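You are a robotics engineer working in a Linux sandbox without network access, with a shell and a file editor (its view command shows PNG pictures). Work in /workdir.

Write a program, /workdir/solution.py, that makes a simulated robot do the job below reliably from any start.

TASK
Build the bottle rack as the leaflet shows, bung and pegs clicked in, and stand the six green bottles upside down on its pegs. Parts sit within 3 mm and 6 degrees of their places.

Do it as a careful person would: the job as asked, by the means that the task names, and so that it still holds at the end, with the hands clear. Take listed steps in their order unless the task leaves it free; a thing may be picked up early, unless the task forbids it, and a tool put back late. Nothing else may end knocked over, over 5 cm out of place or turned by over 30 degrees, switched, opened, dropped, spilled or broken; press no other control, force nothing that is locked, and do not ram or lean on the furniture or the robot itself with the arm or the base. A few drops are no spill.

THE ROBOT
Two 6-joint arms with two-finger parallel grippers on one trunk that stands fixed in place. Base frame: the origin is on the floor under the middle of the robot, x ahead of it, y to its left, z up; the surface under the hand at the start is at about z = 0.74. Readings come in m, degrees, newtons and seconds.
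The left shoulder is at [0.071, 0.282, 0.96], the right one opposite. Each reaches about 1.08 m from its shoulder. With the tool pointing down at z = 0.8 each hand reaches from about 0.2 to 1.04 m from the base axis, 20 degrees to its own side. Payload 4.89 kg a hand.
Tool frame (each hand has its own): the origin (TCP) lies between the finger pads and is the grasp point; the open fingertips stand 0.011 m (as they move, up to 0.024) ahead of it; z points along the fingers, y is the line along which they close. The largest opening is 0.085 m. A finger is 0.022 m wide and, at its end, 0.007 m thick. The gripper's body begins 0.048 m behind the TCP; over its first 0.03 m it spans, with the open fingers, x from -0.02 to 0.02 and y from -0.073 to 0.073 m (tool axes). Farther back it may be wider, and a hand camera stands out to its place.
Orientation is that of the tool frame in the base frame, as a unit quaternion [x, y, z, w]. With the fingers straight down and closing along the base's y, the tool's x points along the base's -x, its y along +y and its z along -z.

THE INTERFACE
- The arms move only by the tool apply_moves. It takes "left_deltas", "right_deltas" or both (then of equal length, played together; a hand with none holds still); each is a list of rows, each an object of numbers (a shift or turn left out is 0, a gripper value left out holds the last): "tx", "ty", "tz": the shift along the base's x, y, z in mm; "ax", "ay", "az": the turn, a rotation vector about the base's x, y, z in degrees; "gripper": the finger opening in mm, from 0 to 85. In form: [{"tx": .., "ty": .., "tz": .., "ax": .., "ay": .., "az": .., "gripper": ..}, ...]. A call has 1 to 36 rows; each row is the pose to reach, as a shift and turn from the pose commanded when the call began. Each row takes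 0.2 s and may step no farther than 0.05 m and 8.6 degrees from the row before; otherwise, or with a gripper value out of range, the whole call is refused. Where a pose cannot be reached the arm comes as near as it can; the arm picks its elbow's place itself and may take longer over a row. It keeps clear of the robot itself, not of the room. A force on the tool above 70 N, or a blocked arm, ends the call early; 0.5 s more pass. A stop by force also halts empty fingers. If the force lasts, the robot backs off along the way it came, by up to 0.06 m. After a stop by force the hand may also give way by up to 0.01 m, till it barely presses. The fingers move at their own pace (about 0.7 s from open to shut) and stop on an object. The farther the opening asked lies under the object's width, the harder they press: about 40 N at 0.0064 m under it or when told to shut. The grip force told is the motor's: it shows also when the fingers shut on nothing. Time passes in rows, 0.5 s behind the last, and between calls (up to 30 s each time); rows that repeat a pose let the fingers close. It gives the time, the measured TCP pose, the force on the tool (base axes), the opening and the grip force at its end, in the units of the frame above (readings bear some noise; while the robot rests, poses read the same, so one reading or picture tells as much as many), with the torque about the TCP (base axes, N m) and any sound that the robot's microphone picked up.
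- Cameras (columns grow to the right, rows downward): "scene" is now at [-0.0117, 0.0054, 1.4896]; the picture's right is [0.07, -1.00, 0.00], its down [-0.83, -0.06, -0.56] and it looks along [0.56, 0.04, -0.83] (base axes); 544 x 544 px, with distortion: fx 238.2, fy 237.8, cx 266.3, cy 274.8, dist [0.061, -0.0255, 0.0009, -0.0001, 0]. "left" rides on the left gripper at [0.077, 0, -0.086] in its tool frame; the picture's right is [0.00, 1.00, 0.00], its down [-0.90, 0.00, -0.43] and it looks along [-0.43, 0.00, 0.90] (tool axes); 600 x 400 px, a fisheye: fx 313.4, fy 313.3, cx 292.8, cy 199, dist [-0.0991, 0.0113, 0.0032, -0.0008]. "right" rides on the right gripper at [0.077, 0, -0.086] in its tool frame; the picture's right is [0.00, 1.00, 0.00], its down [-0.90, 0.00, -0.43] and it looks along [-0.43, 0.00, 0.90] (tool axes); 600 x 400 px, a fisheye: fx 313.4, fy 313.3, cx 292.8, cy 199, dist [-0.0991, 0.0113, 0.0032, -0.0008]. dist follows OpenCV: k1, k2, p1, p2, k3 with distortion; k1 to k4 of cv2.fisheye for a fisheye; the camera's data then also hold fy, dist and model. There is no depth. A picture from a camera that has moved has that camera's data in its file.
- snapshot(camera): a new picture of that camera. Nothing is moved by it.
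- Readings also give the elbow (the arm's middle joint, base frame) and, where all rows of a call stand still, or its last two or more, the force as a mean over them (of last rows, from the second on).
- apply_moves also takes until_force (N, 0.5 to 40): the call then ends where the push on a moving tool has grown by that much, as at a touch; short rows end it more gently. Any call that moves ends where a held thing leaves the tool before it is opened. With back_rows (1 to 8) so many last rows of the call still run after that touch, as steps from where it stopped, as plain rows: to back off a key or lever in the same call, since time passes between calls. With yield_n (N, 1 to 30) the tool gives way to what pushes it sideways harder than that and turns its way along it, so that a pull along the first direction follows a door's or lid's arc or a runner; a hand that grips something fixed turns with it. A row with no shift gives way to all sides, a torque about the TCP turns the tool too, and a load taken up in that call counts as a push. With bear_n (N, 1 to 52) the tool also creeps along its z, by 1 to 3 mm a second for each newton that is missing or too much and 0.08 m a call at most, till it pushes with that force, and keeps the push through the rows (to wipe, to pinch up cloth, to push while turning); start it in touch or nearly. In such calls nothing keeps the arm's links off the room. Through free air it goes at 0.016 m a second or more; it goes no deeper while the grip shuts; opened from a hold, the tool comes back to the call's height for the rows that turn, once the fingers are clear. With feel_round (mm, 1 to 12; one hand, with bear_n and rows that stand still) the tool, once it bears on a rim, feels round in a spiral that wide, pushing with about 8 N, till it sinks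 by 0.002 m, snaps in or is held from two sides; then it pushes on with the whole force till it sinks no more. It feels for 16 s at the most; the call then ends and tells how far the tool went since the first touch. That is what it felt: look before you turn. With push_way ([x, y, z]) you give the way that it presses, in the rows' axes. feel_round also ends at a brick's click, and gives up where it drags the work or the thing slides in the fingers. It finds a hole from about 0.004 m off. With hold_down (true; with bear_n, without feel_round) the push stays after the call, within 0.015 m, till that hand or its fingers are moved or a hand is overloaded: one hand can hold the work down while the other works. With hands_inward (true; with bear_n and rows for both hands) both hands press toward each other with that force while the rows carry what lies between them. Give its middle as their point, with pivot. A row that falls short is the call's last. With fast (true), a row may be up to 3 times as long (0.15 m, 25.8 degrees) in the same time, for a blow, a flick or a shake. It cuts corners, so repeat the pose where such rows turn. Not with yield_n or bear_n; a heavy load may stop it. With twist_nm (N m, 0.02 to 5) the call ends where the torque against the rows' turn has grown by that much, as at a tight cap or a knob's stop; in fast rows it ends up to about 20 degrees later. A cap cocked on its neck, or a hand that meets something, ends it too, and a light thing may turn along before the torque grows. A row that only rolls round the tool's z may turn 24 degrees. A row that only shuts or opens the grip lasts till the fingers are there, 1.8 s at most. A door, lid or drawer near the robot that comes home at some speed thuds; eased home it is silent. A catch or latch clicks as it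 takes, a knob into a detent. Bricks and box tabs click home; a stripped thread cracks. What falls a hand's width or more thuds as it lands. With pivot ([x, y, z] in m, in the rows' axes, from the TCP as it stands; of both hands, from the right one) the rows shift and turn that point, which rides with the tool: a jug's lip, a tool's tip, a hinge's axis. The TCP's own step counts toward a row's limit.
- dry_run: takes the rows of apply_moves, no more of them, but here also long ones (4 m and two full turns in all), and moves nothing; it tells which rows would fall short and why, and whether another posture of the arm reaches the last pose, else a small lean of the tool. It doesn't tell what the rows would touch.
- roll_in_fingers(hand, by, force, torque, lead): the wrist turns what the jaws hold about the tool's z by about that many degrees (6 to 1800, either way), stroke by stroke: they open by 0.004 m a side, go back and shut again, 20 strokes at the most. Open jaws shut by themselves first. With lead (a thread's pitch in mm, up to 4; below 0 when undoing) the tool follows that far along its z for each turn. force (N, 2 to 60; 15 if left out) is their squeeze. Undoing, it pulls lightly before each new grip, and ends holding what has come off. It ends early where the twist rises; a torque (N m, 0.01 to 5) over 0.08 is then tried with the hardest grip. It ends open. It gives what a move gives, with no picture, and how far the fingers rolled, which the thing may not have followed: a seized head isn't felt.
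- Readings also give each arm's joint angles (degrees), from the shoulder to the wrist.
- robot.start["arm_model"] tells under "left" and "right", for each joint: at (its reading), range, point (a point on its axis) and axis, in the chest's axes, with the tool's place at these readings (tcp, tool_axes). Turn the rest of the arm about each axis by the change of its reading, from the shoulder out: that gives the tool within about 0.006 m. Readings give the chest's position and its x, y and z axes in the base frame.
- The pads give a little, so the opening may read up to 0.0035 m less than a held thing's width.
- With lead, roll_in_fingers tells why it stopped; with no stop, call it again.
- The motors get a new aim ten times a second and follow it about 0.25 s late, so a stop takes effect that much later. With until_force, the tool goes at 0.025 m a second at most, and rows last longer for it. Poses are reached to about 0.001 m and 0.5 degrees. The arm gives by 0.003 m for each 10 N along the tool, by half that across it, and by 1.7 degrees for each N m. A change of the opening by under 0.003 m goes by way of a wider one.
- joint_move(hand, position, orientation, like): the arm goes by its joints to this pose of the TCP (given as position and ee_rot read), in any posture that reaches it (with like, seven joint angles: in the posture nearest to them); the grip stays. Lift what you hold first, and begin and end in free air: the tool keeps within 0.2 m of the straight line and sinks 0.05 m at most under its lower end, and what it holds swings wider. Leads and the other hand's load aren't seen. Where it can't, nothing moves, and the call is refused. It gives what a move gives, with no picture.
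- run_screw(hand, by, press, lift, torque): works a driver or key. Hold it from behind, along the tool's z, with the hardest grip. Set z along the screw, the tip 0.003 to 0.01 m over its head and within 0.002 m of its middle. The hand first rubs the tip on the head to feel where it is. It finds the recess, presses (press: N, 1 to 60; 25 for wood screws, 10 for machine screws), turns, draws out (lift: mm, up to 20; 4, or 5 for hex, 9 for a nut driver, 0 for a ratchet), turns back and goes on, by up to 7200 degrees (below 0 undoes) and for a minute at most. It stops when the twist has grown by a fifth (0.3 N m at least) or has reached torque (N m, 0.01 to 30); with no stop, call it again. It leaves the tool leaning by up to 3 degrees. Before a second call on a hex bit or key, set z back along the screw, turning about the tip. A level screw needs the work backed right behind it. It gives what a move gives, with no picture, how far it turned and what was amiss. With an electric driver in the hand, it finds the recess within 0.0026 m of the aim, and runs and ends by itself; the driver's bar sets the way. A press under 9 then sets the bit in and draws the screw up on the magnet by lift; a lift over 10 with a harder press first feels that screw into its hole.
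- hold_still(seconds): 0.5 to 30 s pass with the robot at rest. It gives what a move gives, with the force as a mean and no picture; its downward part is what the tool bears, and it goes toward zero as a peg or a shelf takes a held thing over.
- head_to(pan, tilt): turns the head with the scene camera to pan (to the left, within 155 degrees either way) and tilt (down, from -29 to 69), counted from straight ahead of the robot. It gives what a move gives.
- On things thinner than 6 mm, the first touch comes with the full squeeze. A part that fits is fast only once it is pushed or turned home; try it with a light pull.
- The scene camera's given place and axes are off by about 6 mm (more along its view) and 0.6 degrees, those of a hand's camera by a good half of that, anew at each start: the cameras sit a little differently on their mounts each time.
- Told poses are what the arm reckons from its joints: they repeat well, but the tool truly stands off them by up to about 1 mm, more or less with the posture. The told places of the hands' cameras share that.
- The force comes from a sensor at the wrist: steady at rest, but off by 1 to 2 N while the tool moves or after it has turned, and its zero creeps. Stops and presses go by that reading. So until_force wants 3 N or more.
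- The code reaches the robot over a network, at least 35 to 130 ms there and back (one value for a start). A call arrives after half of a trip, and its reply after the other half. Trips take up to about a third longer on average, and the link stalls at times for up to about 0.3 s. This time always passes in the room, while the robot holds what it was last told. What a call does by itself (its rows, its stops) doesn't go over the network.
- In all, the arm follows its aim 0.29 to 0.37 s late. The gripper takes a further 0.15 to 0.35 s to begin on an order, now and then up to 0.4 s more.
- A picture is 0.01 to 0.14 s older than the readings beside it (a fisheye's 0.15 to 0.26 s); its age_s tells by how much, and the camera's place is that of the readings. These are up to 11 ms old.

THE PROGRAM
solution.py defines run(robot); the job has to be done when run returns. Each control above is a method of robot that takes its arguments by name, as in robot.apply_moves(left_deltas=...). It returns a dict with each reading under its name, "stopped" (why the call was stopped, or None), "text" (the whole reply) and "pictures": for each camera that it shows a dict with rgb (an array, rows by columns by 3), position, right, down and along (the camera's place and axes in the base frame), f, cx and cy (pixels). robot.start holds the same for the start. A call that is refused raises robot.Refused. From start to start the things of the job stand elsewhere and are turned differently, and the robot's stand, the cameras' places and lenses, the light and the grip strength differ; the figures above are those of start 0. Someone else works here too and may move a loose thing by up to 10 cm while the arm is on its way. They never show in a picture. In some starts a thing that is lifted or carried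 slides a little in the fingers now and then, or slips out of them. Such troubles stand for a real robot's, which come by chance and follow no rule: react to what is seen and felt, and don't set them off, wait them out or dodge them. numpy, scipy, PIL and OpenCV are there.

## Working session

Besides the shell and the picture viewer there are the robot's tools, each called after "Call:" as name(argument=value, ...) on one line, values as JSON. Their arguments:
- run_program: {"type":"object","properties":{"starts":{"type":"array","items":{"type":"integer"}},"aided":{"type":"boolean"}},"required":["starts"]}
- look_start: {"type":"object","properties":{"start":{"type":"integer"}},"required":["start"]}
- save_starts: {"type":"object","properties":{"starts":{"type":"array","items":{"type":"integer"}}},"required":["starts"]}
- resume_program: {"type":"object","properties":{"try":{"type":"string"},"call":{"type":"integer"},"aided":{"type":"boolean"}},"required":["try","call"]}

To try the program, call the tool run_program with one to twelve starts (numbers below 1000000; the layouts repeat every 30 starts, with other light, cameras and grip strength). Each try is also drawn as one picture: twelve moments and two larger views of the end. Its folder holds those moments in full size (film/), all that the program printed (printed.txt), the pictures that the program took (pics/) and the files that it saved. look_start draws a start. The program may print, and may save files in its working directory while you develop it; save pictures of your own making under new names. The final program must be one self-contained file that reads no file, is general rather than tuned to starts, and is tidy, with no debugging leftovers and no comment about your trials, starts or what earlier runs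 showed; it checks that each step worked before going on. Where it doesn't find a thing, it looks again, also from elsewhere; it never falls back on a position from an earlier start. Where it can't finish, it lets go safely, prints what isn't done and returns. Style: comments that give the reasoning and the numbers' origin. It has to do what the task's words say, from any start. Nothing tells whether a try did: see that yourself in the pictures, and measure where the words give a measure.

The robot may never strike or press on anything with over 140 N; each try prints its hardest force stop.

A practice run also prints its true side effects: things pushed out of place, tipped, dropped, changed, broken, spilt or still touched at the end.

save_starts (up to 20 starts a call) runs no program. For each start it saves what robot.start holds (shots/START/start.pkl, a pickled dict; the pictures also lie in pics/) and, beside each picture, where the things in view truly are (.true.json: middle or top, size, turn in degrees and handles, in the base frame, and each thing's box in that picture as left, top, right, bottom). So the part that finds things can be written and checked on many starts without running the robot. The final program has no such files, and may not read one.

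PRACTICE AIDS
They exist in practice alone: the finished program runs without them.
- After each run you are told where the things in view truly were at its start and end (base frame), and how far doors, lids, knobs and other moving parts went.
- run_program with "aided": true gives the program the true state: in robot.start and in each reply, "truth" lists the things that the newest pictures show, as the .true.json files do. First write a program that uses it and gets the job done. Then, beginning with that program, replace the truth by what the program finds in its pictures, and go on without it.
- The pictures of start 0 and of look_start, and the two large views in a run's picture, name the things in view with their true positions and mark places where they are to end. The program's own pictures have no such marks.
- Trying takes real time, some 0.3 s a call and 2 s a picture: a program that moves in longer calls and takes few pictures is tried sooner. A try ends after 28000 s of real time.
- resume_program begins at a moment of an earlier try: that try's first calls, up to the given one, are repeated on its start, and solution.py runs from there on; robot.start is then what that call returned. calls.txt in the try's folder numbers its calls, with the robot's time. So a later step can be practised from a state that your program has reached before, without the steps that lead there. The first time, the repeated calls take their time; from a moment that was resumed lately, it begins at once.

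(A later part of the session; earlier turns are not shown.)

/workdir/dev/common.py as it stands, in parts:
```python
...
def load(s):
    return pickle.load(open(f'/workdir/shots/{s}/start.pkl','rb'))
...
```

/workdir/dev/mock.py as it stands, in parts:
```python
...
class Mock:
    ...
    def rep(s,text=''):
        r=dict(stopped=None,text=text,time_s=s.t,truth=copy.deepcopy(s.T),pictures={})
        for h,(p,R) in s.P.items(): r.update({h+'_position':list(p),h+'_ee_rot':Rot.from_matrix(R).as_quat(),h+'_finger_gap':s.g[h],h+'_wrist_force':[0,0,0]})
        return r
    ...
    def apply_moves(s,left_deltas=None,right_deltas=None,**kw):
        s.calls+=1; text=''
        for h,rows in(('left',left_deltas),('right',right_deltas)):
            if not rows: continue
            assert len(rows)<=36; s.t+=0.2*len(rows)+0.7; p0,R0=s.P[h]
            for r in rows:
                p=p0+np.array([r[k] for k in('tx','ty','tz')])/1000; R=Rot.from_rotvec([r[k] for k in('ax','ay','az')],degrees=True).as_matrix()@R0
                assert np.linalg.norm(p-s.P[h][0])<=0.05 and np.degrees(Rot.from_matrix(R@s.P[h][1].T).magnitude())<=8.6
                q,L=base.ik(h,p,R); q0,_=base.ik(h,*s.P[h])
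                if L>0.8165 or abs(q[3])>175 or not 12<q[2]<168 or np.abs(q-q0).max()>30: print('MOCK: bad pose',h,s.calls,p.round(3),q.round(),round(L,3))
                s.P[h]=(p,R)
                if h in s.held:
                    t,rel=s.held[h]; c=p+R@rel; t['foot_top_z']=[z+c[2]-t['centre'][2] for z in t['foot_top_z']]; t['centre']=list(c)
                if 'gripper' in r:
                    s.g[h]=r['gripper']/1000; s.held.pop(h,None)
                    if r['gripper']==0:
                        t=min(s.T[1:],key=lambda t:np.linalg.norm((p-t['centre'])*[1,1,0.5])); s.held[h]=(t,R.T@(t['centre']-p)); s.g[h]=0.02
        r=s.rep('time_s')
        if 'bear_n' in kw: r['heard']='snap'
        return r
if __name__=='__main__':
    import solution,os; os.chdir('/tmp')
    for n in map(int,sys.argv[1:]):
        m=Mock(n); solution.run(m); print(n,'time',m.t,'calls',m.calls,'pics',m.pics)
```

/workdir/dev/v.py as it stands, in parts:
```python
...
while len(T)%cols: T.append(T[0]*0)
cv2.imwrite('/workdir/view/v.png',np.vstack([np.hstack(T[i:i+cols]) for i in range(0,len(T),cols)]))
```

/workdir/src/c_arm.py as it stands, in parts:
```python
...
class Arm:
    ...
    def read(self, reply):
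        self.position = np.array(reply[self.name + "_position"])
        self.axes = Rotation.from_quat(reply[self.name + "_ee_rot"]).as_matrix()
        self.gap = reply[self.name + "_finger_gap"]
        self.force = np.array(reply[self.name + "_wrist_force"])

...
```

```bash
cd /workdir && python3 - <<'E'
import re
s=open('dev/mock.py').read()
s=s.replace("""        r=s.rep('time_s')
        if 'bear_n' in kw: r['heard']='snap'""","""        if 'bear_n' in kw:
            h='right'; p,R=s.P[h]; s.P[h]=(p-[0,0,.012],R)
            if h in s.held:
                t,rel=s.held[h]; t['foot_top_z']=[z-.012 for z in t['foot_top_z']]; t['centre'][2]-=.012
        r=s.rep('time_s')
        if 'bear_n' in kw: r['heard']='snap'""")
open('dev/mock.py','w').write(s)
E
cat src/a_head.py src/c_arm.py dev/skeleton.py > solution.py; time python3 dev/mock.py 1 9 14 19 2>&1 | cut -c1-220 | grep -v '^\.\.\.' | tail -60; cat dev/common.py dev/base.py dev/rect.py
```

```text
rail [np.float64(0.7420000000000005), np.float64(0.7650000000000007)] 0
rail [np.float64(0.742000000000001), np.float64(0.7650000000000011)] 0
level [  0. -71.   0.] 0 0.02 given [ 0. 63.  0.] 0 0.02 over [  0.   0. -63.] 0 down 140.0 placed [ 0.  0. 77.] 0
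level [  0. -71.   0.] 0 0.02 given [ 0. 63.  0.] 0 0.02 over [  0.   0. -63.] 0 down 140.0 placed [ 0. -0. 77.] 0
level [  0. -71.   0.] 0 0.02 given [ 0. 63.  0.] 0 0.02 over [  0.   0. -63.] 0 down 140.0 placed [ 0.  0. 77.] 0
level [  0. -71.   0.] 0 0.02 given [ 0. 63.  0.] 0 0.02 over [  0.   0. -63.] 0 down 140.0 placed [ 0. -0. 77.] 0
level [  0. -71.   0.] 0 0.02 given [ 0. 63.  0.] 0 0.02 over [  0.   0. -63.] 0 down 140.0 placed [ 0. -0. 77.] 0
level [  0. -71.   0.] 0 0.02 given [ 0. 63.  0.] 0 0.02 over [  0.   0. -63.] 0 down 140.0 placed [ 0. -0. 77.] 0
1 time 520.500000000001 calls 223 pics 67
rail [np.float64(0.742000000000001), np.float64(0.7650000000000011)] 0
rail [np.float64(0.7420000000000005), np.float64(0.7650000000000007)] 0
  tight 0.0064120104401436916
  tight 0.007128295148567158
level [  0. -71.   0.] 0 0.02 given [ 0. 63.  0.] 0 0.02 over [  0.   0. -63.] 0 down 140.0 placed [ 0. -0. 77.] 0
level [  0. -71.   0.] 0 0.02 given [ 0. 63.  0.] 0 0.02 over [  0.   0. -63.] 0 down 140.0 placed [ 0.  0. 77.] 0
level [  0. -71.   0.] 0 0.02 given [ 0. 63.  0.] 0 0.02 over [  0.   0. -63.] 0 down 140.0 placed [ 0.  0. 77.] 0
level [  0. -71.   0.] 0 0.02 given [ 0. 63.  0.] 0 0.02 over [  0.   0. -63.] 0 down 140.0 placed [ 0.  0. 77.] 0
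level [  0. -71.   0.] 0 0.02 given [ 0. 63.  0.] 0 0.02 over [  0.   0. -63.] 0 down 140.0 placed [ 0.  0. 77.] 0
level [  0. -71.   0.] 0 0.02 given [ 0. 63.  0.] 0 0.02 over [  0.   0. -63.] 0 down 140.0 placed [ 0. -0. 77.] 0
9 time 534.9000000000011 calls 223 pics 67
rail [np.float64(0.7420000000000005), np.float64(0.7650000000000007)] 0
rail [np.float64(0.7420000000000005), np.float64(0.7650000000000007)] 0
level [  0. -71.   0.] 0 0.02 given [ 0. 63.  0.] 0 0.02 over [  0.   0. -63.] 0 down 140.0 placed [ 0. -0. 77.] 0
level [  0. -71.   0.] 0 0.02 given [ 0. 63.  0.] 0 0.02 over [  0.   0. -63.] 0 down 140.0 placed [ 0.  0. 77.] 0
level [  0. -71.   0.] 0 0.02 given [ 0. 63.  0.] 0 0.02 over [  0.   0. -63.] 0 down 140.0 placed [ 0.  0. 77.] 0
level [  0. -71.   0.] 0 0.02 given [ 0. 63.  0.] 0 0.02 over [  0.   0. -63.] 0 down 140.0 placed [ 0.  0. 77.] 0
level [  0. -71.   0.] 0 0.02 given [ 0. 63.  0.] 0 0.02 over [  0.   0. -63.] 0 down 140.0 placed [ 0.  0. 77.] 0
level [  0. -71.   0.] 0 0.02 given [ 0. 63.  0.] 0 0.02 over [  0.   0. -63.] 0 down 140.0 placed [ 0. -0. 77.] 0
14 time 542.900000000001 calls 223 pics 67
rail [np.float64(0.7420000000000005), np.float64(0.7650000000000007)] 0
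rail [np.float64(0.742000000000001), np.float64(0.7650000000000011)] 0
level [  0. -71.   0.] 0 0.02 given [ 0. 63.  0.] 0 0.02 over [  0.  -0. -63.] 0 down 140.0 placed [ 0.  0. 77.] 0
level [  0. -71.   0.] 0 0.02 given [ 0. 63.  0.] 0 0.02 over [  0.  -0. -63.] 0 down 140.0 placed [ 0.  0. 77.] 0
level [  0. -71.   0.] 0 0.02 given [ 0. 63.  0.] 0 0.02 over [  0.  -0. -63.] 0 down 140.0 placed [ 0.  0. 77.] 0
level [  0. -71.   0.] 0 0.02 given [ 0. 63.  0.] 0 0.02 over [  0.  -0. -63.] 0 down 140.0 placed [ 0.  0. 77.] 0
level [  0. -71.   0.] 0 0.02 given [ 0. 63.  0.] 0 0.02 over [  0.  -0. -63.] 0 down 140.0 placed [ 0.  0. 77.] 0
level [  0. -71.   0.] 0 0.02 given [ 0. 63.  0.] 0 0.02 over [  0.  -0. -63.] 0 down 140.0 placed [ 0.  0. 77.] 0
19 time 529.3000000000011 calls 223 pics 67
import json, pickle, numpy as np, cv2
def load(s):
    return pickle.load(open(f'/workdir/shots/{s}/start.pkl','rb'))
def truth(s):
    out=[]
    for c in ('scene','left','right'):
        for t in json.load(open(f'/workdir/shots/{s}/pics/000_{c}.true.json'))['things']:
            if not any(o['name']==t['name'] and o['centre']==t['centre'] for o in out): out.append(t)
    return out
import numpy as np, cv2, pickle
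from scipy.spatial.transform import Rotation as Rot

def unit(v):
    v=np.asarray(v,float); return v/np.linalg.norm(v)
def Rz(d): return Rot.from_euler('z',d,degrees=True).as_matrix()
def Ry(d): return Rot.from_euler('y',d,degrees=True).as_matrix()
def Rx(d): return Rot.from_euler('x',d,degrees=True).as_matrix()
DOWN=np.diag([-1.,1,-1])
class Cam:
    def __init__(s,p):
        s.rgb=p.get('rgb'); s.o=np.array(p['position'],float)
        s.R=np.array([p['right'],p['down'],p['along']],float).T
        s.K=np.array([[p['f'],0,p['cx']],[0,p.get('fy',p['f']),p['cy']],[0,0,1.]])
        s.d=np.array(p['dist'],float); s.fish=p['model']=='fisheye'
    def px(s,P):
        P=np.asarray(P,float); q=((P.reshape(-1,3)-s.o)@s.R)
        if s.fish:
            r=np.hypot(q[:,0],q[:,1])+1e-12; t=np.arctan2(r,q[:,2]); t2=t*t
            td=t*(1+t2*(s.d[0]+t2*(s.d[1]+t2*(s.d[2]+t2*s.d[3]))))
            u=np.c_[s.K[0,0]*td*q[:,0]/r+s.K[0,2],s.K[1,1]*td*q[:,1]/r+s.K[1,2]]
        else: u=cv2.projectPoints(q.reshape(-1,1,3),np.zeros(3),np.zeros(3),s.K,s.d)[0]
        return u.reshape(P.shape[:-1]+(2,))
    def ray(s,uv):
        uv=np.asarray(uv,float); u=uv.reshape(-1,1,2)
        n=(cv2.fisheye.undistortPoints(u,s.K,s.d) if s.fish else cv2.undistortPoints(u,s.K,s.d)).reshape(-1,2)
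        d=np.c_[n,np.ones(len(n))]@s.R.T
        d/=np.linalg.norm(d,axis=1)[:,None]
        return d.reshape(uv.shape[:-1]+(3,))
    def at(s,uv,z):
        d=s.ray(uv); return s.o+d*((z-s.o[2])/d[...,2:3])
class Bot:
    def __init__(s,robot):
        s.r=robot; s.last=robot.start; s.cmd={}
        for h in('left','right'): s.sync(h)
    def pose(s,h): return np.array(s.last[h+'_position']),Rot.from_quat(s.last[h+'_ee_rot']).as_matrix()
    def sync(s,h): s.cmd[h]=s.pose(h)
    def go(s,h,p=None,R=None,g=None,step=0.04,astep=8,hold=0,verbose=False,**kw):
        while True:
            p0,R0=s.cmd[h]
            p1=p0 if p is None else np.array(p,float); R1=R0 if R is None else R
            d=p1-p0; w=Rot.from_matrix(R1@R0.T).as_rotvec(degrees=True)
            n=max(1,int(np.ceil(np.linalg.norm(d)/step-1e-6)),int(np.ceil(np.linalg.norm(w)/astep-1e-6)))
            m=min(n,36-hold)
            rows=[]
            for k in list(range(1,m+1))+[m]*hold:
                row=dict(zip(('tx','ty','tz','ax','ay','az'),map(float,np.r_[d*1000*k/n,w*k/n])))
                if g is not None: row['gripper']=g
                rows.append(row)
            s.last=s.r.apply_moves(**{h+'_deltas':rows},**kw)
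            if verbose: print(s.last['text'])
            if s.last['stopped'] or 'bear_n' in kw or 'yield_n' in kw:
                s.sync(h); return s.last
            s.cmd[h]=(p0+d*m/n,Rot.from_rotvec(w*m/n,degrees=True).as_matrix()@R0)
            if np.linalg.norm(s.pose(h)[0]-s.cmd[h][0])>0.02: print('SHORT',s.last['text']); s.sync(h); return s.last
            if m==n: return s.last
    def show(s,h,tag=''):
        l=s.last
        print(tag,'t',l['time_s'],'p',l[h+'_position'],'err',np.round(1000*(np.array(l[h+'_position'])-s.cmd[h][0]),1),'F',l[h+'_wrist_force'],'T',l[h+'_ft_torque'],'gap',l[h+'_finger_gap'],l[h+'_grip_force'],l['stopped'],{k:v for k,v in l.items() if 'sound' in k or 'heard' in k})
    def snap(s,h,name=None):
        r=s.r.snapshot(camera=h); p=r['pictures'][h]
        if name: pickle.dump(dict(p,truth=r.get('truth'),pose=None if h=='scene' else s.pose(h)),open(name+'.pkl','wb'))
        return Cam(p)
    def look(s,h,target,dist,yaw,elev,name=None):
        """camera looks at target from dist, heading yaw, elev degrees below horizontal"""
        R=Rz(yaw)@Ry(-(90-25.5-elev))@DOWN
        along=R@unit([-0.43,0,0.903])
        p=np.array(target)-along*dist-R@np.array([0.077,0,-0.086])
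        s.go(h,p,R); s.show(h,name)
        return s.snap(h,name)

SIDE={'left':1,'right':-1}
def ik(h,p,R):
    s=SIDE[h]; z=R[:,2]; w=np.array(p)-0.242*z-[0.06,s*0.42,0.96]
    rho=np.hypot(w[0],w[1])
    hd=np.arctan2(w[1],w[0])+s*np.arcsin(min(1,0.134/rho))
    f=np.array([np.cos(hd),np.sin(hd),0]); n=-s*np.array([-f[1],f[0],0])
    pitch=np.arctan2(-z@f,-z[2]); q6=np.arccos(np.clip(z@n,-1,1))
    a=np.cos(pitch)*f-[0,0,np.sin(pitch)]
    q7=-s*np.arctan2(np.cross(-a,R[:,0])@z,-a@R[:,0])
    r=w@f-0.1*np.cos(pitch); zz=w[2]+0.1*np.sin(pitch)
    return np.degrees([hd,pitch,q6,q7]),np.hypot(r,zz)
def wristR(h,q):
    s=SIDE[h]
    return Rz(q[0])@Ry(q[1])@Rx(s*(q[2]-90))@DOWN@Rz(-s*q[3])
def travel(b,h,p,R,g=None):
    p0,R0=b.cmd[h]; p=np.array(p,float)
    q0,_=ik(h,p0,R0); q1,L=ik(h,p,R)
    n=int(max(1,np.ceil(np.linalg.norm(p-p0)/0.04),np.ceil(np.abs(q1-q0).sum()/8)))
    P=[(p0+(p-p0)*k/n,wristR(h,q0+(q1-q0)*k/n)) for k in range(1,n+1)]
    for i in range(0,n,36):
        p0,R0=b.cmd[h]
        rows=[dict(zip(('tx','ty','tz','ax','ay','az'),map(float,np.r_[(a-p0)*1000,Rot.from_matrix(B@R0.T).as_rotvec(degrees=True)]))) for a,B in P[i:i+36]]
        if g is not None: rows[0]['gripper']=g
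        b.last=b.r.apply_moves(**{h+'_deltas':rows}); b.cmd[h]=P[i:i+36][-1]
        if b.last['stopped'] or any('reach' in k for k in b.last): print('TRAVEL',extra(b.last)); b.sync(h); return
def extra(r):
    return [l for l in r['text'].split('\n') if not l.startswith(('left_','right_','chest','head','time_s')) and 'joints allow' not in l]
def T(yaw,tilt=0): return Rz(yaw)@Ry(-tilt)@DOWN
def helpers(b):
    def sh(h,t):
        l=b.last; print(t,l['time_s'],l[h+'_position'],'F',l[h+'_wrist_force'],l[h+'_ft_torque'],'g',l[h+'_finger_gap'],l[h+'_grip_force'],[e[:260] for e in extra(l) if 'as was asked' not in e])
    def tr(name,near):
        t=min((t for t in b.last['truth'] if name in t['name']),key=lambda t:np.linalg.norm(np.array(t['centre'])[:2]-near[:2])); print('   truth',name,t['centre'],t['yaw'],t['tilt'],t['foot_top_z']); return t
    return sh,tr
def fine(b,h,p,R=None):
    R=b.cmd[h][1] if R is None else R
    b.go(h,p,R,step=0.02,hold=3); b.sync(h); b.go(h,p,R,hold=2)
import sys; sys.path.insert(0,'/workdir/dev')
from common import *; from base import *
import glob
def L(run,n): return Cam(pickle.load(open(glob.glob(f'/workdir/runs/{run}*')[0]+f'/{n}.pkl','rb')))
def rect(c,o,ex,ey,xr,yr,res,grid=10,gam=0.7):
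    xs=np.arange(xr[0],xr[1],res);ys=np.arange(yr[1],yr[0],-res)
    X,Y=np.meshgrid(xs,ys)
    P=np.array(o)+X[...,None]*np.array(ex)/1000+Y[...,None]*np.array(ey)/1000
    u=c.px(P).astype(np.float32)
    im=cv2.remap(np.ascontiguousarray(c.rgb[:,:,::-1]),u[...,0],u[...,1],cv2.INTER_CUBIC)
    im=(255*(im/255.)**gam).astype(np.uint8)
    ov=im.copy()
    for x in range(int(np.ceil(xr[0]/grid))*grid,int(xr[1]),grid):
        i=int(round((x-xr[0])/res)); cv2.line(ov,(i,0),(i,len(ys)),(0,255,255)); cv2.putText(im,str(x),(i-8,12),0,0.35,(255,0,255));cv2.putText(ov,str(x),(i-8,12),0,0.35,(255,0,255))
    for y in range(int(np.ceil(yr[0]/grid))*grid,int(yr[1]),grid):
        j=int(round((yr[1]-y)/res)); cv2.line(ov,(0,j),(len(xs),j),(0,255,255)); cv2.putText(im,str(y),(0,j-2),0,0.35,(255,0,255));cv2.putText(ov,str(y),(0,j-2),0,0.35,(255,0,255))
    return cv2.addWeighted(im,0.75,ov,0.25,0)
def row(T):
    H=max(t.shape[0] for t in T); return np.hstack([cv2.copyMakeBorder(t,0,H-t.shape[0],0,4,0) for t in T])
def col(T):
    W=max(t.shape[1] for t in T); return np.vstack([cv2.copyMakeBorder(t,0,4,0,W-t.shape[1],0) for t in T])
if __name__=='__main__':
    R=Rz(-87)
    a=rect(L('005','pan1'),[0.735,0.105,0.743],R[:,0],R[:,1],(40,155),(-105,105),0.25)
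    b=rect(L('005','rail0'),[0.735,-0.148,0.767],[0,-1,0],[1,0,0],(-35,110),(-140,140),1/3.)
    c=rect(L('005','peg0'),[0.707,-0.418,0.74],[0,-1,0],[0,0,1],(-25,25),(-10,90),0.2)
    d=rect(L('005','bung1'),[0.657,-0.31,0.744],[0,-1,0],[0,0,1],(-20,20),(-10,35),0.15,5,0.5)
    e=rect(L('004','bottle0'),[0.564,0.149,0.74],Rz(-20)@[0,-1,0],[0,0,1],(-40,40),(-30,170),0.25)
    cv2.imwrite('view/v.png',row([a,b,col([c,d]),e]))
def D(run,n):
    d=pickle.load(open(glob.glob(f'/workdir/runs/{run}*/{n}*.pkl')[0],'rb')); d['rgb']=cv2.imdecode(d['png'],1); return d
real	0m15.326s
user	0m15.198s
sys	0m0.206s
```

Call:
run_program(starts=[1,9,14,19], aided=true)

```text
start 1: the program ran to its end; ended at 598 s after 311 calls; force stops 0; side effects: none; picture: runs/015_start1/film.png
truly, at the start (base frame, m): drip pan middle [0.627, -0.069, 0.749], turned -170.0 degrees; peg rail middle [0.635, -0.248, 0.755], turned 0.0 degrees; peg rail middle [0.635, -0.324, 0.755], turned 0.0 degrees; stubby beer bottle middle [0.714, 0.109, 0.815], turned 177.0 degrees; stubby beer bottle middle [0.514, 0.296, 0.819], turned -52.0 degrees; stubby beer bottle middle [0.751, 0.235, 0.819], turned 161.0 degrees; stubby beer bottle middle [0.618, 0.321, 0.819], turned 24.0 degrees; stubby beer bottle middle [0.708, 0.403, 0.819], turned -103.0 degrees; stubby beer bottle middle [0.533, 0.395, 0.819], turned 55.0 degrees; drain bung middle [0.76, -0.376, 0.756], turned -177.0 degrees; bottle peg middle [0.591, -0.565, 0.78], turned 161.0 degrees; bottle peg middle [0.515, -0.509, 0.78], turned 91.0 degrees; bottle peg middle [0.555, -0.435, 0.784], turned -80.0 degrees; bottle peg middle [0.676, -0.561, 0.78], turned 150.0 degrees; bottle peg middle [0.444, -0.381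, 0.78], turned 87.0 degrees; bottle peg middle [0.892, -0.404, 0.78], turned 36.0 degrees
truly, at the end (base frame, m): drip pan middle [0.627, -0.069, 0.749], turned -170.0 degrees; peg rail middle [0.637, -0.12, 0.755], turned 10.0 degrees; peg rail middle [0.619, -0.018, 0.755], turned 10.0 degrees; stubby beer bottle middle [0.728, -0.103, 0.846], turned 1.0 degrees; stubby beer bottle middle [0.637, -0.12, 0.846], turned -117.0 degrees; stubby beer bottle middle [0.547, -0.135, 0.846], turned 25.0 degrees; stubby beer bottle middle [0.711, -0.002, 0.846], turned 147.0 degrees; stubby beer bottle middle [0.619, -0.017, 0.846], turned -80.0 degrees; stubby beer bottle middle [0.528, -0.034, 0.846], turned 111.0 degrees; drain bung middle [0.582, -0.077, 0.757], turned -168.0 degrees; bottle peg middle [0.546, -0.135, 0.798], turned 177.0 degrees; bottle peg middle [0.637, -0.12, 0.798], turned 120.0 degrees; bottle peg middle [0.528, -0.034, 0.798], turned 172.0 degrees; bottle peg middle [0.619, -0.018, 0.798], turned 137.0 degrees; bottle peg middle [0.709, -0.002, 0.798], turned 58.0 degrees; parts tray middle [0.635, -0.34, 0.746], turned -90.0 degrees
................................................................................................................................................................................................................................................................................................................................................................................................................................................................................................................................................................................................................................................................................................................................................................................................................................................................................................................................................................................................................................................................................................................................................................................................................................................................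...................................................................................................................................................................................................................................................................................................................................................................................................................................................................................................................................................................................................................................................................................................................................................................................................................................................................................................................................................................................................................................................................................................................................................................................................................................................................................................................................

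start 9: the program ran to its end; ended at 638 s after 330 calls; force stops 0; side effects: none; picture: runs/015_start9/film.png
truly, at the start (base frame, m): drip pan middle [0.444, 0.072, 0.749], turned -83.0 degrees; peg rail middle [0.535, -0.148, 0.755], turned 0.0 degrees; peg rail middle [0.535, -0.224, 0.755], turned 0.0 degrees; stubby beer bottle middle [0.383, 0.465, 0.819], turned 62.0 degrees; stubby beer bottle middle [0.422, 0.325, 0.819], turned -81.0 degrees; stubby beer bottle middle [0.635, 0.361, 0.819], turned -70.0 degrees; stubby beer bottle middle [0.527, 0.35, 0.819], turned 124.0 degrees; stubby beer bottle middle [0.604, 0.492, 0.819], turned 29.0 degrees; stubby beer bottle middle [0.623, 0.165, 0.815], turned 33.0 degrees; drain bung middle [0.698, -0.085, 0.752], turned -106.0 degrees; bottle peg middle [0.499, -0.455, 0.78], turned -85.0 degrees; bottle peg middle [0.636, -0.404, 0.78], turned 24.0 degrees; bottle peg middle [0.437, -0.305, 0.784], turned 111.0 degrees; bottle peg middle [0.351, -0.125, 0.78], turned 0.0 degrees; bottle peg middle [0.551, -0.404, 0.78], turned -95.0 degrees; bottle peg middle [0.678, -0.333, 0.784], turned -109.0 degrees
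truly, at the end (base frame, m): drip pan middle [0.444, 0.072, 0.749], turned -83.0 degrees; peg rail middle [0.496, 0.079, 0.755], turned 97.0 degrees; peg rail middle [0.393, 0.066, 0.755], turned 97.0 degrees; stubby beer bottle middle [0.484, 0.17, 0.846], turned 90.0 degrees; stubby beer bottle middle [0.497, 0.08, 0.846], turned -17.0 degrees; stubby beer bottle middle [0.509, -0.011, 0.846], turned -82.0 degrees; stubby beer bottle middle [0.383, 0.157, 0.846], turned 76.0 degrees; stubby beer bottle middle [0.393, 0.067, 0.846], turned -142.0 degrees; stubby beer bottle middle [0.406, -0.025, 0.846], turned 153.0 degrees; drain bung middle [0.45, 0.027, 0.757], turned -95.0 degrees; bottle peg middle [0.508, -0.012, 0.798], turned -58.0 degrees; bottle peg middle [0.497, 0.079, 0.798], turned 41.0 degrees; bottle peg middle [0.485, 0.171, 0.798], turned 149.0 degrees; bottle peg middle [0.405, -0.025, 0.798], turned 2.0 degrees; bottle peg middle [0.393, 0.066, 0.798], turned -71.0 degrees; bottle peg middle [0.382, 0.158, 0.798], turned -86.0 degrees
.........................................................................................................................................................................................................................................................................................................................................................................................................................................................................................................................................................................................................................................................................................................................................................................................................................................................................................................................................................................................................................................................................................................................................................................................................................................................................................................................................................................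..........................................................................................................................................................................................................................................................................................................................................................................................................................................................................................................................................................................................................................................................................................................................................................................................................................................................................................................................................................................................................................................................................................................................................................................................................................

start 14: the program ran to its end; ended at 621 s after 324 calls; force stops 0; side effects: none; picture: runs/015_start14/film.png
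truly, at the start (base frame, m): drip pan middle [0.639, 0.081, 0.749], turned 77.0 degrees; peg rail middle [0.635, -0.148, 0.755], turned 0.0 degrees; peg rail middle [0.635, -0.224, 0.755], turned 0.0 degrees; stubby beer bottle middle [0.46, 0.239, 0.815], turned 3.0 degrees; stubby beer bottle middle [0.712, 0.517, 0.819], turned 11.0 degrees; stubby beer bottle middle [0.631, 0.471, 0.819], turned -15.0 degrees; stubby beer bottle middle [0.63, 0.382, 0.819], turned 81.0 degrees; stubby beer bottle middle [0.49, 0.467, 0.819], turned -85.0 degrees; stubby beer bottle middle [0.726, 0.402, 0.819], turned 170.0 degrees; drain bung middle [0.553, -0.418, 0.752], turned 99.0 degrees; bottle peg middle [0.598, -0.418, 0.78], turned -1.0 degrees; bottle peg middle [0.817, -0.197, 0.78], turned -15.0 degrees; bottle peg middle [0.884, -0.286, 0.78], turned 130.0 degrees; bottle peg middle [0.514, -0.333, 0.784], turned 151.0 degrees; bottle peg middle [0.9, -0.223, 0.78], turned 122.0 degrees; bottle peg middle [0.657, -0.297, 0.784], turned -126.0 degrees
truly, at the end (base frame, m): drip pan middle [0.64, 0.082, 0.749], turned 77.0 degrees; peg rail middle [0.59, 0.094, 0.755], turned 77.0 degrees; peg rail middle [0.691, 0.071, 0.755], turned 77.0 degrees; stubby beer bottle middle [0.611, 0.184, 0.846], turned -168.0 degrees; stubby beer bottle middle [0.59, 0.093, 0.846], turned -152.0 degrees; stubby beer bottle middle [0.569, 0.003, 0.846], turned -143.0 degrees; stubby beer bottle middle [0.712, 0.161, 0.846], turned 45.0 degrees; stubby beer bottle middle [0.691, 0.072, 0.846], turned 9.0 degrees; stubby beer bottle middle [0.671, -0.018, 0.846], turned 35.0 degrees; bottle peg middle [0.569, 0.004, 0.798], turned 18.0 degrees; bottle peg middle [0.61,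 0.184, 0.798], turned 128.0 degrees; bottle peg middle [0.671, -0.019, 0.798], turned 163.0 degrees; bottle peg middle [0.691, 0.071, 0.798], turned 129.0 degrees; bottle peg middle [0.711, 0.161, 0.798], turned -116.0 degrees; parts tray middle [0.627, 0.432, 0.746], turned -84.0 degrees; bottle rack leaflet middle [0.964, 0.051, 0.873], turned -89.0 degrees
.....................................................................................................................................................................................................................................................................................................................................................................................................................................................................................................................................................................................................................................................................................................................................................................................................................................................................................................................................................................................................................................................................................................................................................................................................................................................................................................................................................................................................................................................................................................................................................................................................................................................................................................................................................................................................................................................................................................................................................................................................................................................................................................................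..............................................................................................................................................................................................................................................................................................................................................................................................................................................................................

start 19: the program ran to its end; ended at 568 s after 298 calls; force stops 0; side effects: none; picture: runs/015_start19/film.png
truly, at the start (base frame, m): drip pan middle [0.627, 0.07, 0.749], turned -179.0 degrees; peg rail middle [0.658, -0.12, 0.755], turned 2.0 degrees; peg rail middle [0.796, -0.432, 0.751], turned -15.0 degrees; stubby beer bottle middle [0.699, 0.422, 0.819], turned -141.0 degrees; stubby beer bottle middle [0.754, 0.338, 0.819], turned -172.0 degrees; stubby beer bottle middle [0.779, 0.232, 0.815], turned -35.0 degrees; stubby beer bottle middle [0.645, 0.305, 0.819], turned 126.0 degrees; stubby beer bottle middle [0.815, 0.443, 0.819], turned -139.0 degrees; stubby beer bottle middle [0.514, 0.229, 0.815], turned -119.0 degrees; drain bung middle [0.668, -0.258, 0.756], turned 11.0 degrees; bottle peg middle [0.678, -0.202, 0.784], turned -10.0 degrees; bottle peg middle [0.59, -0.205, 0.784], turned -71.0 degrees; bottle peg middle [0.766, -0.203, 0.784], turned 140.0 degrees; bottle peg middle [0.528, -0.268, 0.784], turned -124.0 degrees; bottle peg middle [0.878, -0.307, 0.78], turned 139.0 degrees; bottle peg middle [0.995, -0.151, 0.78], turned 20.0 degrees
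truly, at the end (base frame, m): drip pan middle [0.628, 0.07, 0.749], turned -179.0 degrees; peg rail middle [0.629, 0.019, 0.755], turned 1.0 degrees; peg rail middle [0.627, 0.123, 0.755], turned 1.0 degrees; stubby beer bottle middle [0.72, 0.02, 0.846], turned -28.0 degrees; stubby beer bottle middle [0.628, 0.019, 0.846], turned 3.0 degrees; stubby beer bottle middle [0.826, 0.17, 0.768], turned 41.0 degrees; stubby beer bottle middle [0.719, 0.124, 0.846], turned 27.0 degrees; stubby beer bottle middle [0.628, 0.123, 0.846], turned -59.0 degrees; stubby beer bottle middle [0.536, 0.122, 0.846], turned -46.0 degrees; drain bung middle [0.582, 0.07, 0.757], turned -31.0 degrees; bottle peg middle [0.537, 0.017, 0.798], turned -7.0 degrees; bottle peg middle [0.629, 0.019, 0.798], turned -66.0 degrees; bottle peg middle [0.535, 0.121, 0.798], turned -103.0 degrees; bottle peg middle [0.627, 0.123, 0.798], turned 155.0 degrees; bottle peg middle [0.719, 0.125, 0.798], turned 34.0 degrees; parts tray middle [0.685, 0.39, 0.746], turned -90.0 degrees
..................................................................................................................................................................................................................................................................................................................................................................................................................................................................................................................................................................................................................................................................................................................................................................................................................................................................................................................................................................................................................................................................................................................................................................................................................................................................................................................................................................................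.................................................................................................................................................................................................................................................................................................................................................................................................................................................................................................................................................................................................................................................................................................................................................................................................................................................................................................................................................................................................................................................................................................................................................................................................................
```

```bash
cd /workdir; for s in 1 9 14 19; do echo == $s; grep -v '^\.\.\.' runs/015_start$s/printed.txt | cut -c1-330; ls -l --time-style=full-iso runs/015_start$s/printed.txt; done
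```

```text
== 1
rail [0.744, 0.767] 0
rail [0.744, 0.767] 0
  !SLID call 167 291.8 left stubby beer bottle tool [1.2 0.1 2.2] world [ 0.1  0.1 -2.5] tilt 0 at [0.714, 0.109, 0.861] gap 0.026 tcp [0.714, 0.109, 0.8864] [0.714, 0.1089, 0.9349]
level [  2. -75.   0.] 90 0.026 given [-2. 64. -0.] 90 0.0545 over [ -2.   -0.9 -63.5] 180 down 151.3 placed [ 1.  1. 88.] 180
  !SLID call 192 344.1 left stubby beer bottle tool [0.9 0.5 2.8] world [ 0.7  0.5 -2.9] tilt 0 at [0.514, 0.297, 0.865] gap 0.026 tcp [0.5145, 0.2956, 0.8901] [0.5138, 0.2961, 0.939]
level [  0. -74.   0.] 90 0.0255 given [ 1. 63.  0.] 90 0.0547 over [  0.4   0.1 -62.5] 180 down 150.8 placed [ 0.  0. 88.] 180
  !SLID call 219 403.5 left stubby beer bottle tool [ 1.5 -0.7  1.5] world [ 0.8 -0.2 -2.1] tilt 1 at [0.521, 0.07, 1.026] gap 0.026 tcp [0.7506, 0.235, 0.9381] [0.52, 0.0705, 1.0992]
level [  1. -74.  -0.] 89 0.026 given [-0. 63.  1.] 89 0.0545 over [ -0.4   0.  -62.8] 179 down 151.0 placed [ 1.  0. 88.] 180
level [  3. -73.  -0.] 90 0.026 given [-3. 63. -1.] 90 0.0552 over [ -3.3   0.1 -62.5] 180 down 150.8 placed [ 1.  0. 88.] 180
  !SLID call 268 504.4 left stubby beer bottle tool [ 1.4 -0.   1.8] world [-0.3  0.  -2.2] tilt 0 at [0.708, 0.403, 0.866] gap 0.026 tcp [0.708, 0.4031, 0.8901] [0.7083, 0.4031, 0.9393]
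level [  2. -75.  -0.] 89 0.026 given [-1. 63. -0.] 90 0.0545 over [ -1.6   0.1 -63.9] 179 down 151.2 placed [ 0.  1. 88.] 180
level [  2. -74.  -0.] 90 0.026 given [-2. 64.  0.] 90 0.0557 over [ -1.8   0.8 -63.2] 179 down 151.4 placed [ 0.  0. 88.] 180
-rw-r--r-- 1 agent agent 4545 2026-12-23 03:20:28.942126124 +0000 runs/015_start1/printed.txt
== 9
  !SLID call 49 84.5 right peg rail tool [0.4 0.6 2.9] world [-0.5 -0.5 -2.9] tilt 0 at [0.496, 0.078, 0.793] gap 0.0461 tcp [0.5348, -0.148, 0.822] [0.4956, 0.0781, 0.8119]
rail [0.744, 0.767] 0
rail [0.744, 0.767] 0
  !SLID call 164 286.3 left stubby beer bottle tool [ 2.4 -0.2  2.7] world [-0.7  0.3 -3.6] tilt 0 at [0.383, 0.465, 0.864] gap 0.0256 tcp [0.3828, 0.4647, 0.8904] [0.3835, 0.4645, 0.939]
  !SLID call 165 288.4 left stubby beer bottle tool [106.7  31.1 127.6] world [ -15.5   40.5 -163.6] tilt 0 at [0.385, 0.457, 0.819] gap 0.0 tcp [0.3835, 0.4645, 0.939] [0.4017, 0.4159, 1.0576]
  !TEXT call 165 ['stopped in row 8 (left hand): the held thing left the tool; the commanded pose is now the measured one']
SETBACK 165 Dropped('it slipped out of the left hand')
   lies {'name': 'stubby beer bottle', 'centre': [0.385, 0.457, 0.819], 'size': [0.056, 0.056, 0.15], 'yaw': 69.0, 'tilt': 0, 'foot_top_z': [0.744, 0.894]}
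level [  3. -73.   0.] 90 0.0259 given [-3. 64.  0.] 90 0.0551 over [ -2.3  -1.6 -64.2] 179 down 152.4 placed [-1.  0. 88.] 180
  !SLID call 206 367.5 left stubby beer bottle tool [1.2 0.  2.4] world [ 0.1  0.1 -2.7] tilt 0 at [0.422, 0.325, 0.865] gap 0.0263 tcp [0.4221, 0.3249, 0.8899] [0.4221, 0.325, 0.9386]
level [ -1. -74.  -1.] 90 0.0259 given [ 1. 63.  0.] 90 0.0544   !SLID call 218 400.6 right stubby beer bottle tool [3.5 0.2 5.3] world [-0.4 -0.2 -6.3] tilt 177 at [0.496, 0.08, 0.929] gap 0.0544 tcp [0.5203, -0.1004, 1.1004] [0.4958, 0.0788, 0.9977]
over [  0.2   1.2 -68.7] 177 down 157.1 placed [ 0.  1. 88.] 180
  !SLID call 233 425.0 left stubby beer bottle tool [0.9 0.1 2.3] world [ 0.4 -0.  -2.4] tilt 0 at [0.635, 0.361, 0.865] gap 0.0263 tcp [0.6346, 0.3606, 0.8904] [0.6344, 0.3606, 0.9388]
  !SLID call 234 429.8 left stubby beer bottle tool [ 1.6 -1.3  4.2] world [ 0.9  1.1 -4.4] tilt 1 at [0.52, 0.072, 1.022] gap 0.0252 tcp [0.6344, 0.3606, 0.9388] [0.5199, 0.0703, 1.1002]
level [ -1. -78.  -1.] 90 0.0252 given [ 1. 64.  1.] 90 0.0547 over [  0.5   0.6 -63.2] 179 down 151.7 placed [ 1.  0. 88.] 180
  !SLID call 258 478.5 left stubby beer bottle tool [1.3 0.3 2.2] world [ 0.   0.3 -2.6] tilt 0 at [0.527, 0.35, 0.866] gap 0.0263 tcp [0.527, 0.3497, 0.89] [0.5271, 0.3494, 0.9396]
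level [ -0. -74.   0.] 90 0.0259 given [ 1. 64.  0.] 90 0.0547 over [  0.1   0.3 -62.6] 180 down 150.9 placed [ 1.  0. 88.] 180
  !SLID call 284 535.7 left stubby beer bottle tool [ 0.4 -0.   2.7] world [ 1.   0.1 -2.5] tilt 0 at [0.605, 0.492, 0.865] gap 0.0259 tcp [0.6039, 0.4914, 0.8906] [0.6039, 0.4914, 0.9391]
level [ -1. -74.  -0.] 90 0.0259 given [ 1. 64.  0.] 90 0.0547 over [  0.4  -0.5 -63.7] 180 down 151.5 placed [ 0.  1. 88.] 180
  !SLID call 310 591.0 left stubby beer bottle tool [ 1.  -0.1  3. ] world [ 0.5 -0.5 -3.1] tilt 0 at [0.623, 0.166, 0.86] gap 0.0256 tcp [0.623, 0.1652, 0.887] [0.6227, 0.1656, 0.9351]
level [  0. -75.   0.] 90 0.0256 given [-0. 64. -1.] 90 0.0547 over [ -0.6  -0.8 -65.7] 179 down 153.4 placed [ 1.  0. 88.] 180
-rw-r--r-- 1 agent agent 6009 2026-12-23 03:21:29.540633358 +0000 runs/015_start9/printed.txt
== 14
  !SLID call 39 66.1 right drain bung tool [ 0.5 -0.8  2.2] world [-0.2 -0.9 -2.2] tilt 0 at [0.649, 0.125, 0.767] gap 0.0128 tcp [0.6494, 0.1264, 0.8319] [0.6496, 0.1254, 0.7931]
rail [0.744, 0.767] 0
  !SLID call 68 113.3 right peg rail tool [ 0.3  0.3 42.4] world [ -0.3  -0.6 -42.4] tilt 0 at [0.69, 0.07, 0.755] gap 0.0 tcp [0.6345, -0.2244, 0.822] [0.6906, 0.0701, 0.8144]
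  !TEXT call 68 ['stopped in row 16 (right hand): the held thing left the tool; the commanded pose is now the measured one']
SETBACK 68 Dropped('it slipped out of the right hand')
   lies {'name': 'peg rail', 'centre': [0.69, 0.07, 0.755], 'size': [0.264, 0.046, 0.023], 'yaw': 77.0, 'tilt': 0, 'foot_top_z': [0.744, 0.767]}
rail [0.744, 0.767] 0
  !SLID call 179 308.7 left stubby beer bottle tool [ 2.3 -0.2  3.2] world [ 0.3 -0.3 -3.9] tilt 0 at [0.52, 0.07, 1.026] gap 0.0256 tcp [0.4591, 0.2398, 0.9347] [0.5195, 0.0702, 1.1006]
level [  1. -75.  -0.] 90 0.0256 given [-1. 63. -1.] 90 0.0544 over [ -1.2   0.8 -63. ] 180 down 150.4 placed [ 1.  0. 88.] 180
  !SLID call 203 360.6 left stubby beer bottle tool [ 2.4 -0.4 -0.9] world [ 1.2 -2.2 -0.4] tilt 1 at [0.522, 0.067, 1.027] gap 0.026 tcp [0.7123, 0.5169, 0.9387] [0.5202, 0.0702, 1.1001]
level [  3. -74.  -1.] 90 0.026 given [-2. 64. -1.] 89 0.0552 over [ -1.8   0.1 -63.8] 179 down 151.4 placed [ 0. -1. 88.] 180
level [  4. -74.  -1.] 90 0.026 given [-3. 65. -1.] 90 0.0556 over [ -1.6   0.  -63.7] 179 down 151.7 placed [ 0. -1. 88.] 180
level [  2. -74.   0.] 90 0.026 given [-1. 63.  0.] 90 0.0556 over [ -1.    0.9 -63.2] 180 down 150.9 placed [ 1.  0. 88.] 180
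level [  2. -74.  -0.] 90 0.026 given [-1. 64.  0.] 90 0.0556 over [  0.   -1.3 -62.8] 180 down 150.9 placed [ 0.  1. 88.] 180
  !SLID call 302 573.2 left stubby beer bottle tool [0.7 0.2 2.3] world [ 0.5  0.2 -2.3] tilt 0 at [0.726, 0.402, 0.865] gap 0.0264 tcp [0.7259, 0.4024, 0.8907] [0.7255, 0.4022, 0.939]
level [  0. -74.  -1.] 89 0.0264 given [-0. 64.  0.] 89 0.0544 over [ -0.7   0.5 -62.8] 179 down 151.5 placed [ 0.  1. 88.] 180
-rw-r--r-- 1 agent agent 5051 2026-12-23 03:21:20.402257518 +0000 runs/015_start14/printed.txt
== 19
rail [0.744, 0.767] 0
  !SLID call 66 113.2 right peg rail tool [-0.6  0.7  2.5] world [ 0.6  0.7 -2.5] tilt 0 at [0.627, 0.123, 0.794] gap 0.0461 tcp [0.7955, -0.4317, 0.818] [0.6259, 0.1224, 0.8125]
rail [0.744, 0.767] 0
  !SLID call 164 282.9 left stubby beer bottle tool [ 1.6 -0.1  2.6] world [-0.1 -0.1 -3. ] tilt 0 at [0.699, 0.422, 0.864] gap 0.0259 tcp [0.6988, 0.4215, 0.8911] [0.6989, 0.4216, 0.9391]
level [ -0. -75.   0.] 90 0.0259 given [ 0. 64. -0.] 90 0.0547 over [  1.1   0.  -63.5] 180 down 151.5 placed [-1.  0. 88.] 180
  !SLID call 188 334.3 left stubby beer bottle tool [2.1 0.1 3.7] world [ 0.   0.1 -4.3] tilt 0 at [0.754, 0.338, 0.863] gap 0.0256 tcp [0.7536, 0.3381, 0.8903] [0.7537, 0.3382, 0.9386]
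level [ -1. -75.  -1.] 90 0.0256 given [ 1. 62. -0.] 90 0.0544 over [  1.4   0.2 -61.6] 180 down 149.7 placed [-1.  0. 88.] 180
  !SLID call 215 391.4 left stubby beer bottle tool [-33.3 -31.7 113.9] world [ 83.1 -39.2 -81.5] tilt 78 at [0.861, 0.193, 0.781] gap 0.0 tcp [0.7798, 0.2322, 0.888] [0.7798, 0.2324, 0.9355]
SETBACK 215 Dropped('it slipped out of the left hand')
  !MOVED call 216 393.5 stubby beer bottle [0.861, 0.193, 0.781] by [-0.035 -0.023 -0.013] yaw -66.0 41.0 tilt 90 hands [0.7798, 0.2324, 0.9355] [0.5196, -0.2999, 1.05] -> [0.7798, 0.2323, 0.9357] [0.5197, -0.3, 1.05]
   lies {'name': 'stubby beer bottle', 'centre': [0.826, 0.17, 0.768], 'size': [0.056, 0.056, 0.15], 'yaw': 41.0, 'tilt': 90, 'foot_top_z': [0.733, 0.803]}
  !SLID call 228 411.9 left stubby beer bottle tool [ 1.5 -0.1  2.2] world [-0.2 -0.1 -2.7] tilt 0 at [0.645, 0.305, 0.864] gap 0.0259 tcp [0.6444, 0.3049, 0.8906] [0.6448, 0.305, 0.9383]
level [ -1. -75.  -0.] 90 0.0259 given [ 0. 63. -0.] 90 0.0547 over [  1.   -0.1 -63.1] 180 down 151.0 placed [ 0. -1. 88.] 180
  !SLID call 252 466.9 left stubby beer bottle tool [0.9 0.2 2.2] world [ 0.3  0.2 -2.4] tilt 0 at [0.815, 0.443, 0.865] gap 0.0256 tcp [0.8147, 0.4427, 0.8913] [0.8145, 0.4425, 0.9397]
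level [ -0. -75.  -0.] 90 0.0256 given [ 0. 64.  0.] 90 0.0547 over [ -0.6   0.7 -63.6] 180 down 151.5 placed [ 1. -1. 88.] 180
  !SLID call 278 521.4 left stubby beer bottle tool [1.7 0.2 2.8] world [ 0.1  0.2 -3.3] tilt 0 at [0.514, 0.229, 0.86] gap 0.0259 tcp [0.5136, 0.2286, 0.8864] [0.5137, 0.2285, 0.9347]
level [  0. -75.  -1.] 90 0.0259 given [-0. 64. -0.] 89 0.0544 over [ -0.9  -0.2 -62.8] 179 down 150.5 placed [ 1.  1. 88.] 180
-rw-r--r-- 1 agent agent 5419 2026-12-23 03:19:17.487568415 +0000 runs/015_start19/printed.txt
```

```bash
cd /workdir && sed -n 205,222p runs/015_start19/calls.txt | cut -c1-260; ls runs/015_start19 | tr '\n' ' '; ls runs/015_start19/film; ls runs/015_start19/pics | wc -l
```

```text
205 374.9 s apply_moves
206 376.4 s apply_moves
207 379.1 s apply_moves
208 382.2 s apply_moves
209 382.3 s snapshot
210 385.1 s apply_moves
211 385.1 s snapshot
212 386.9 s apply_moves
213 388.3 s apply_moves
214 390.1 s apply_moves
215 391.4 s apply_moves
216 393.5 s apply_moves
217 397.1 s hold_still
218 397.2 s snapshot
219 399.1 s apply_moves
220 399.2 s snapshot
221 402.2 s apply_moves
222 402.3 s snapshot
002_survey.pkl 004_survey.pkl 006_survey.pkl 008_survey.pkl 010_survey.pkl 012_survey.pkl 014_survey.pkl 015_scene.pkl 017_calib.pkl 019_calib.pkl 021_calib.pkl 024_calib.pkl 026_calib.pkl 028_calib.pkl 030_bung_look.pkl 032_bung_hover.pkl 037_bung_over.pkl 043_rail_look.pkl 045_rail_hover.pkl 050_rail_over.pkl 057_rail_in.pkl 059_rail_look.pkl 061_rail_hover.pkl 067_rail_over.pkl 073_rail_in.pkl 075_peg_look.pkl 077_peg_hover.pkl 083_peg_over.pkl 090_peg_hover.pkl 096_peg_over.pkl 103_peg_look.pkl 105_peg_hover.pkl 111_peg_over.pkl 117_peg_hover.pkl 122_peg_over.pkl 128_peg_look.pkl 130_peg_hover.pkl 136_peg_over.pkl 142_peg_hover.pkl 148_peg_over.pkl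 155_pegs_in.pkl 158_bottle_look.pkl 160_bottle_hover.pkl 167_bottle_level.pkl 169_bottle_meet.pkl 177_bottle_over.pkl 184_bottle_hover.pkl 191_bottle_level.pkl 201_bottle_over.pkl 209_bottle_look.pkl 211_bottle_hover.pkl 218_drop.pkl 220_drop_look.pkl 222_drop_look.pkl 225_bottle_hover.pkl 231_bottle_level.pkl 240_bottle_over.pkl 247_bottle_look.pkl 249_bottle_hover.pkl 255_bottle_level.pkl 257_bottle_meet.pkl 266_bottle_over.pkl 274_bottle_hover.pkl 281_bottle_level.pkl 290_bottle_over.pkl 297_done.pkl 298_done_scene.pkl calls.txt film film.png pics printed.txt solution.py 00_0s.png
01_21s.png
02_51s.png
03_87s.png
04_113s.png
05_145s.png
06_184s.png
07_233s.png
08_291s.png
09_407s.png
10_501s.png
11_568s.png
140
```

View /workdir/runs/015_start19/film.png

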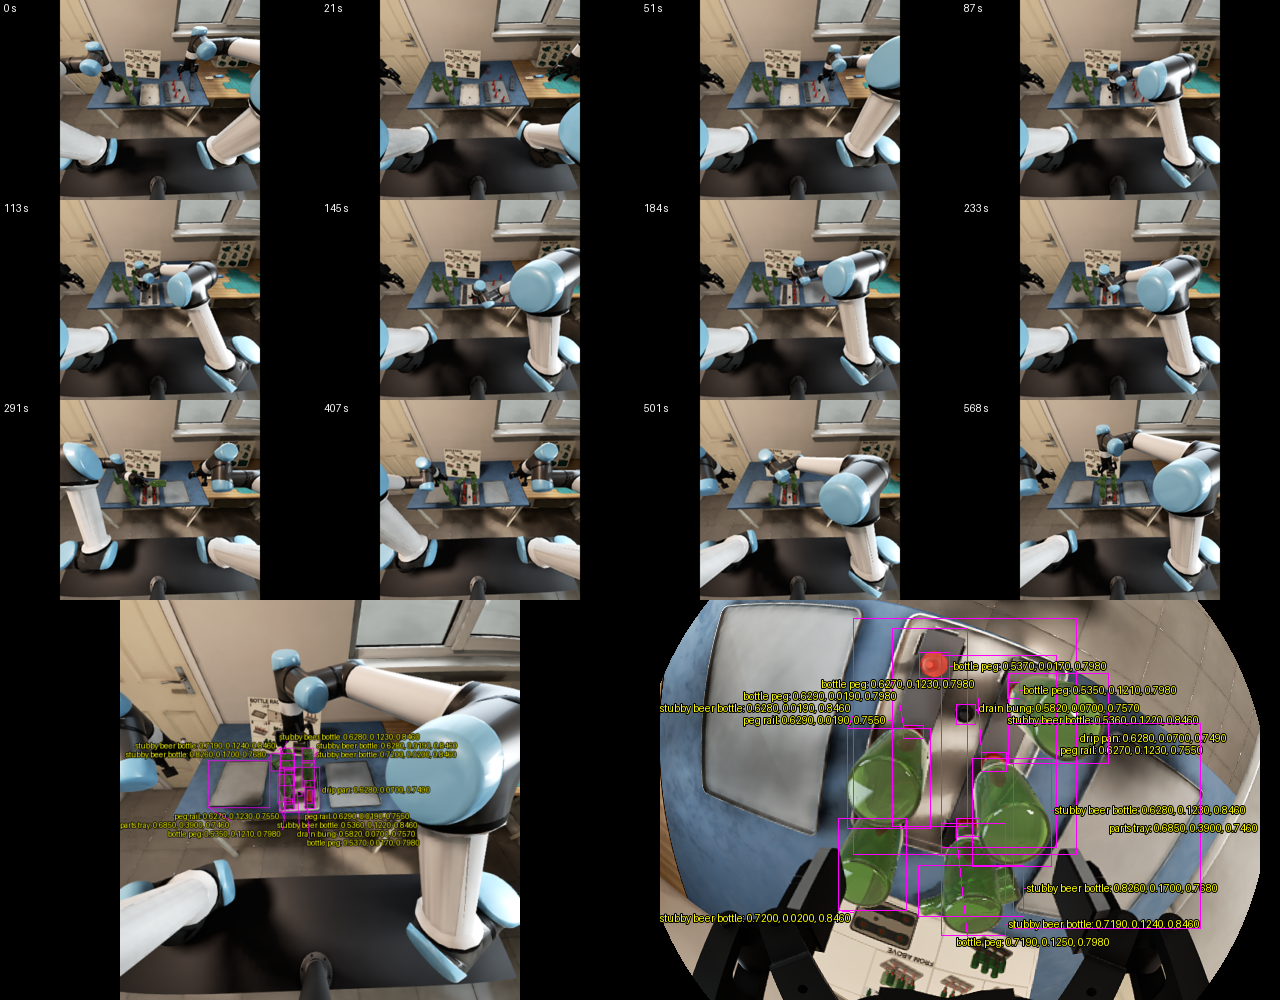

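```bash
cd /workdir && cat > dev/m.py <<'E'
import sys,glob,pickle,cv2,numpy as np
# usage: m.py scale cols run:prefix ...
sc=float(sys.argv[1]); cols=int(sys.argv[2]); T=[]; run=None
for a in sys.argv[3:]:
    if ':' in a: run,a=a.split(':')
    for f in sorted(glob.glob(f'/workdir/runs/{run}/{a}*.p[kn][lg]')):
        if f.endswith('pkl'):
            d=pickle.load(open(f,'rb')); im=cv2.imdecode(d['png'],1)[:,:,::-1].copy()
        else: im=cv2.imread(f)
        im=cv2.resize(im,None,fx=sc,fy=sc,interpolation=cv2.INTER_AREA if sc<1 else cv2.INTER_CUBIC)
        cv2.putText(im,f.split('/')[3][4:]+' '+f.split('/')[-1][:-4],(3,12),0,0.42,(0,255,255)); T.append(im)
H=max(t.shape[0] for t in T); W=max(t.shape[1] for t in T)
T=[cv2.copyMakeBorder(t,0,H-t.shape[0],0,W-t.shape[1],0) for t in T]
while len(T)%cols: T.append(T[0]*0)
cv2.imwrite('/workdir/view/v.png',np.vstack([np.hstack(T[i:i+cols]) for i in range(0,len(T),cols)]))
E
ls runs/015_start19/pics | head -8; python3 dev/m.py 1 2 015_start19:209 211 218 220 247 249
```

```text
000_left.json
000_left.png
000_right.json
000_right.png
000_scene.json
000_scene.png
002_left.json
002_left.png
```

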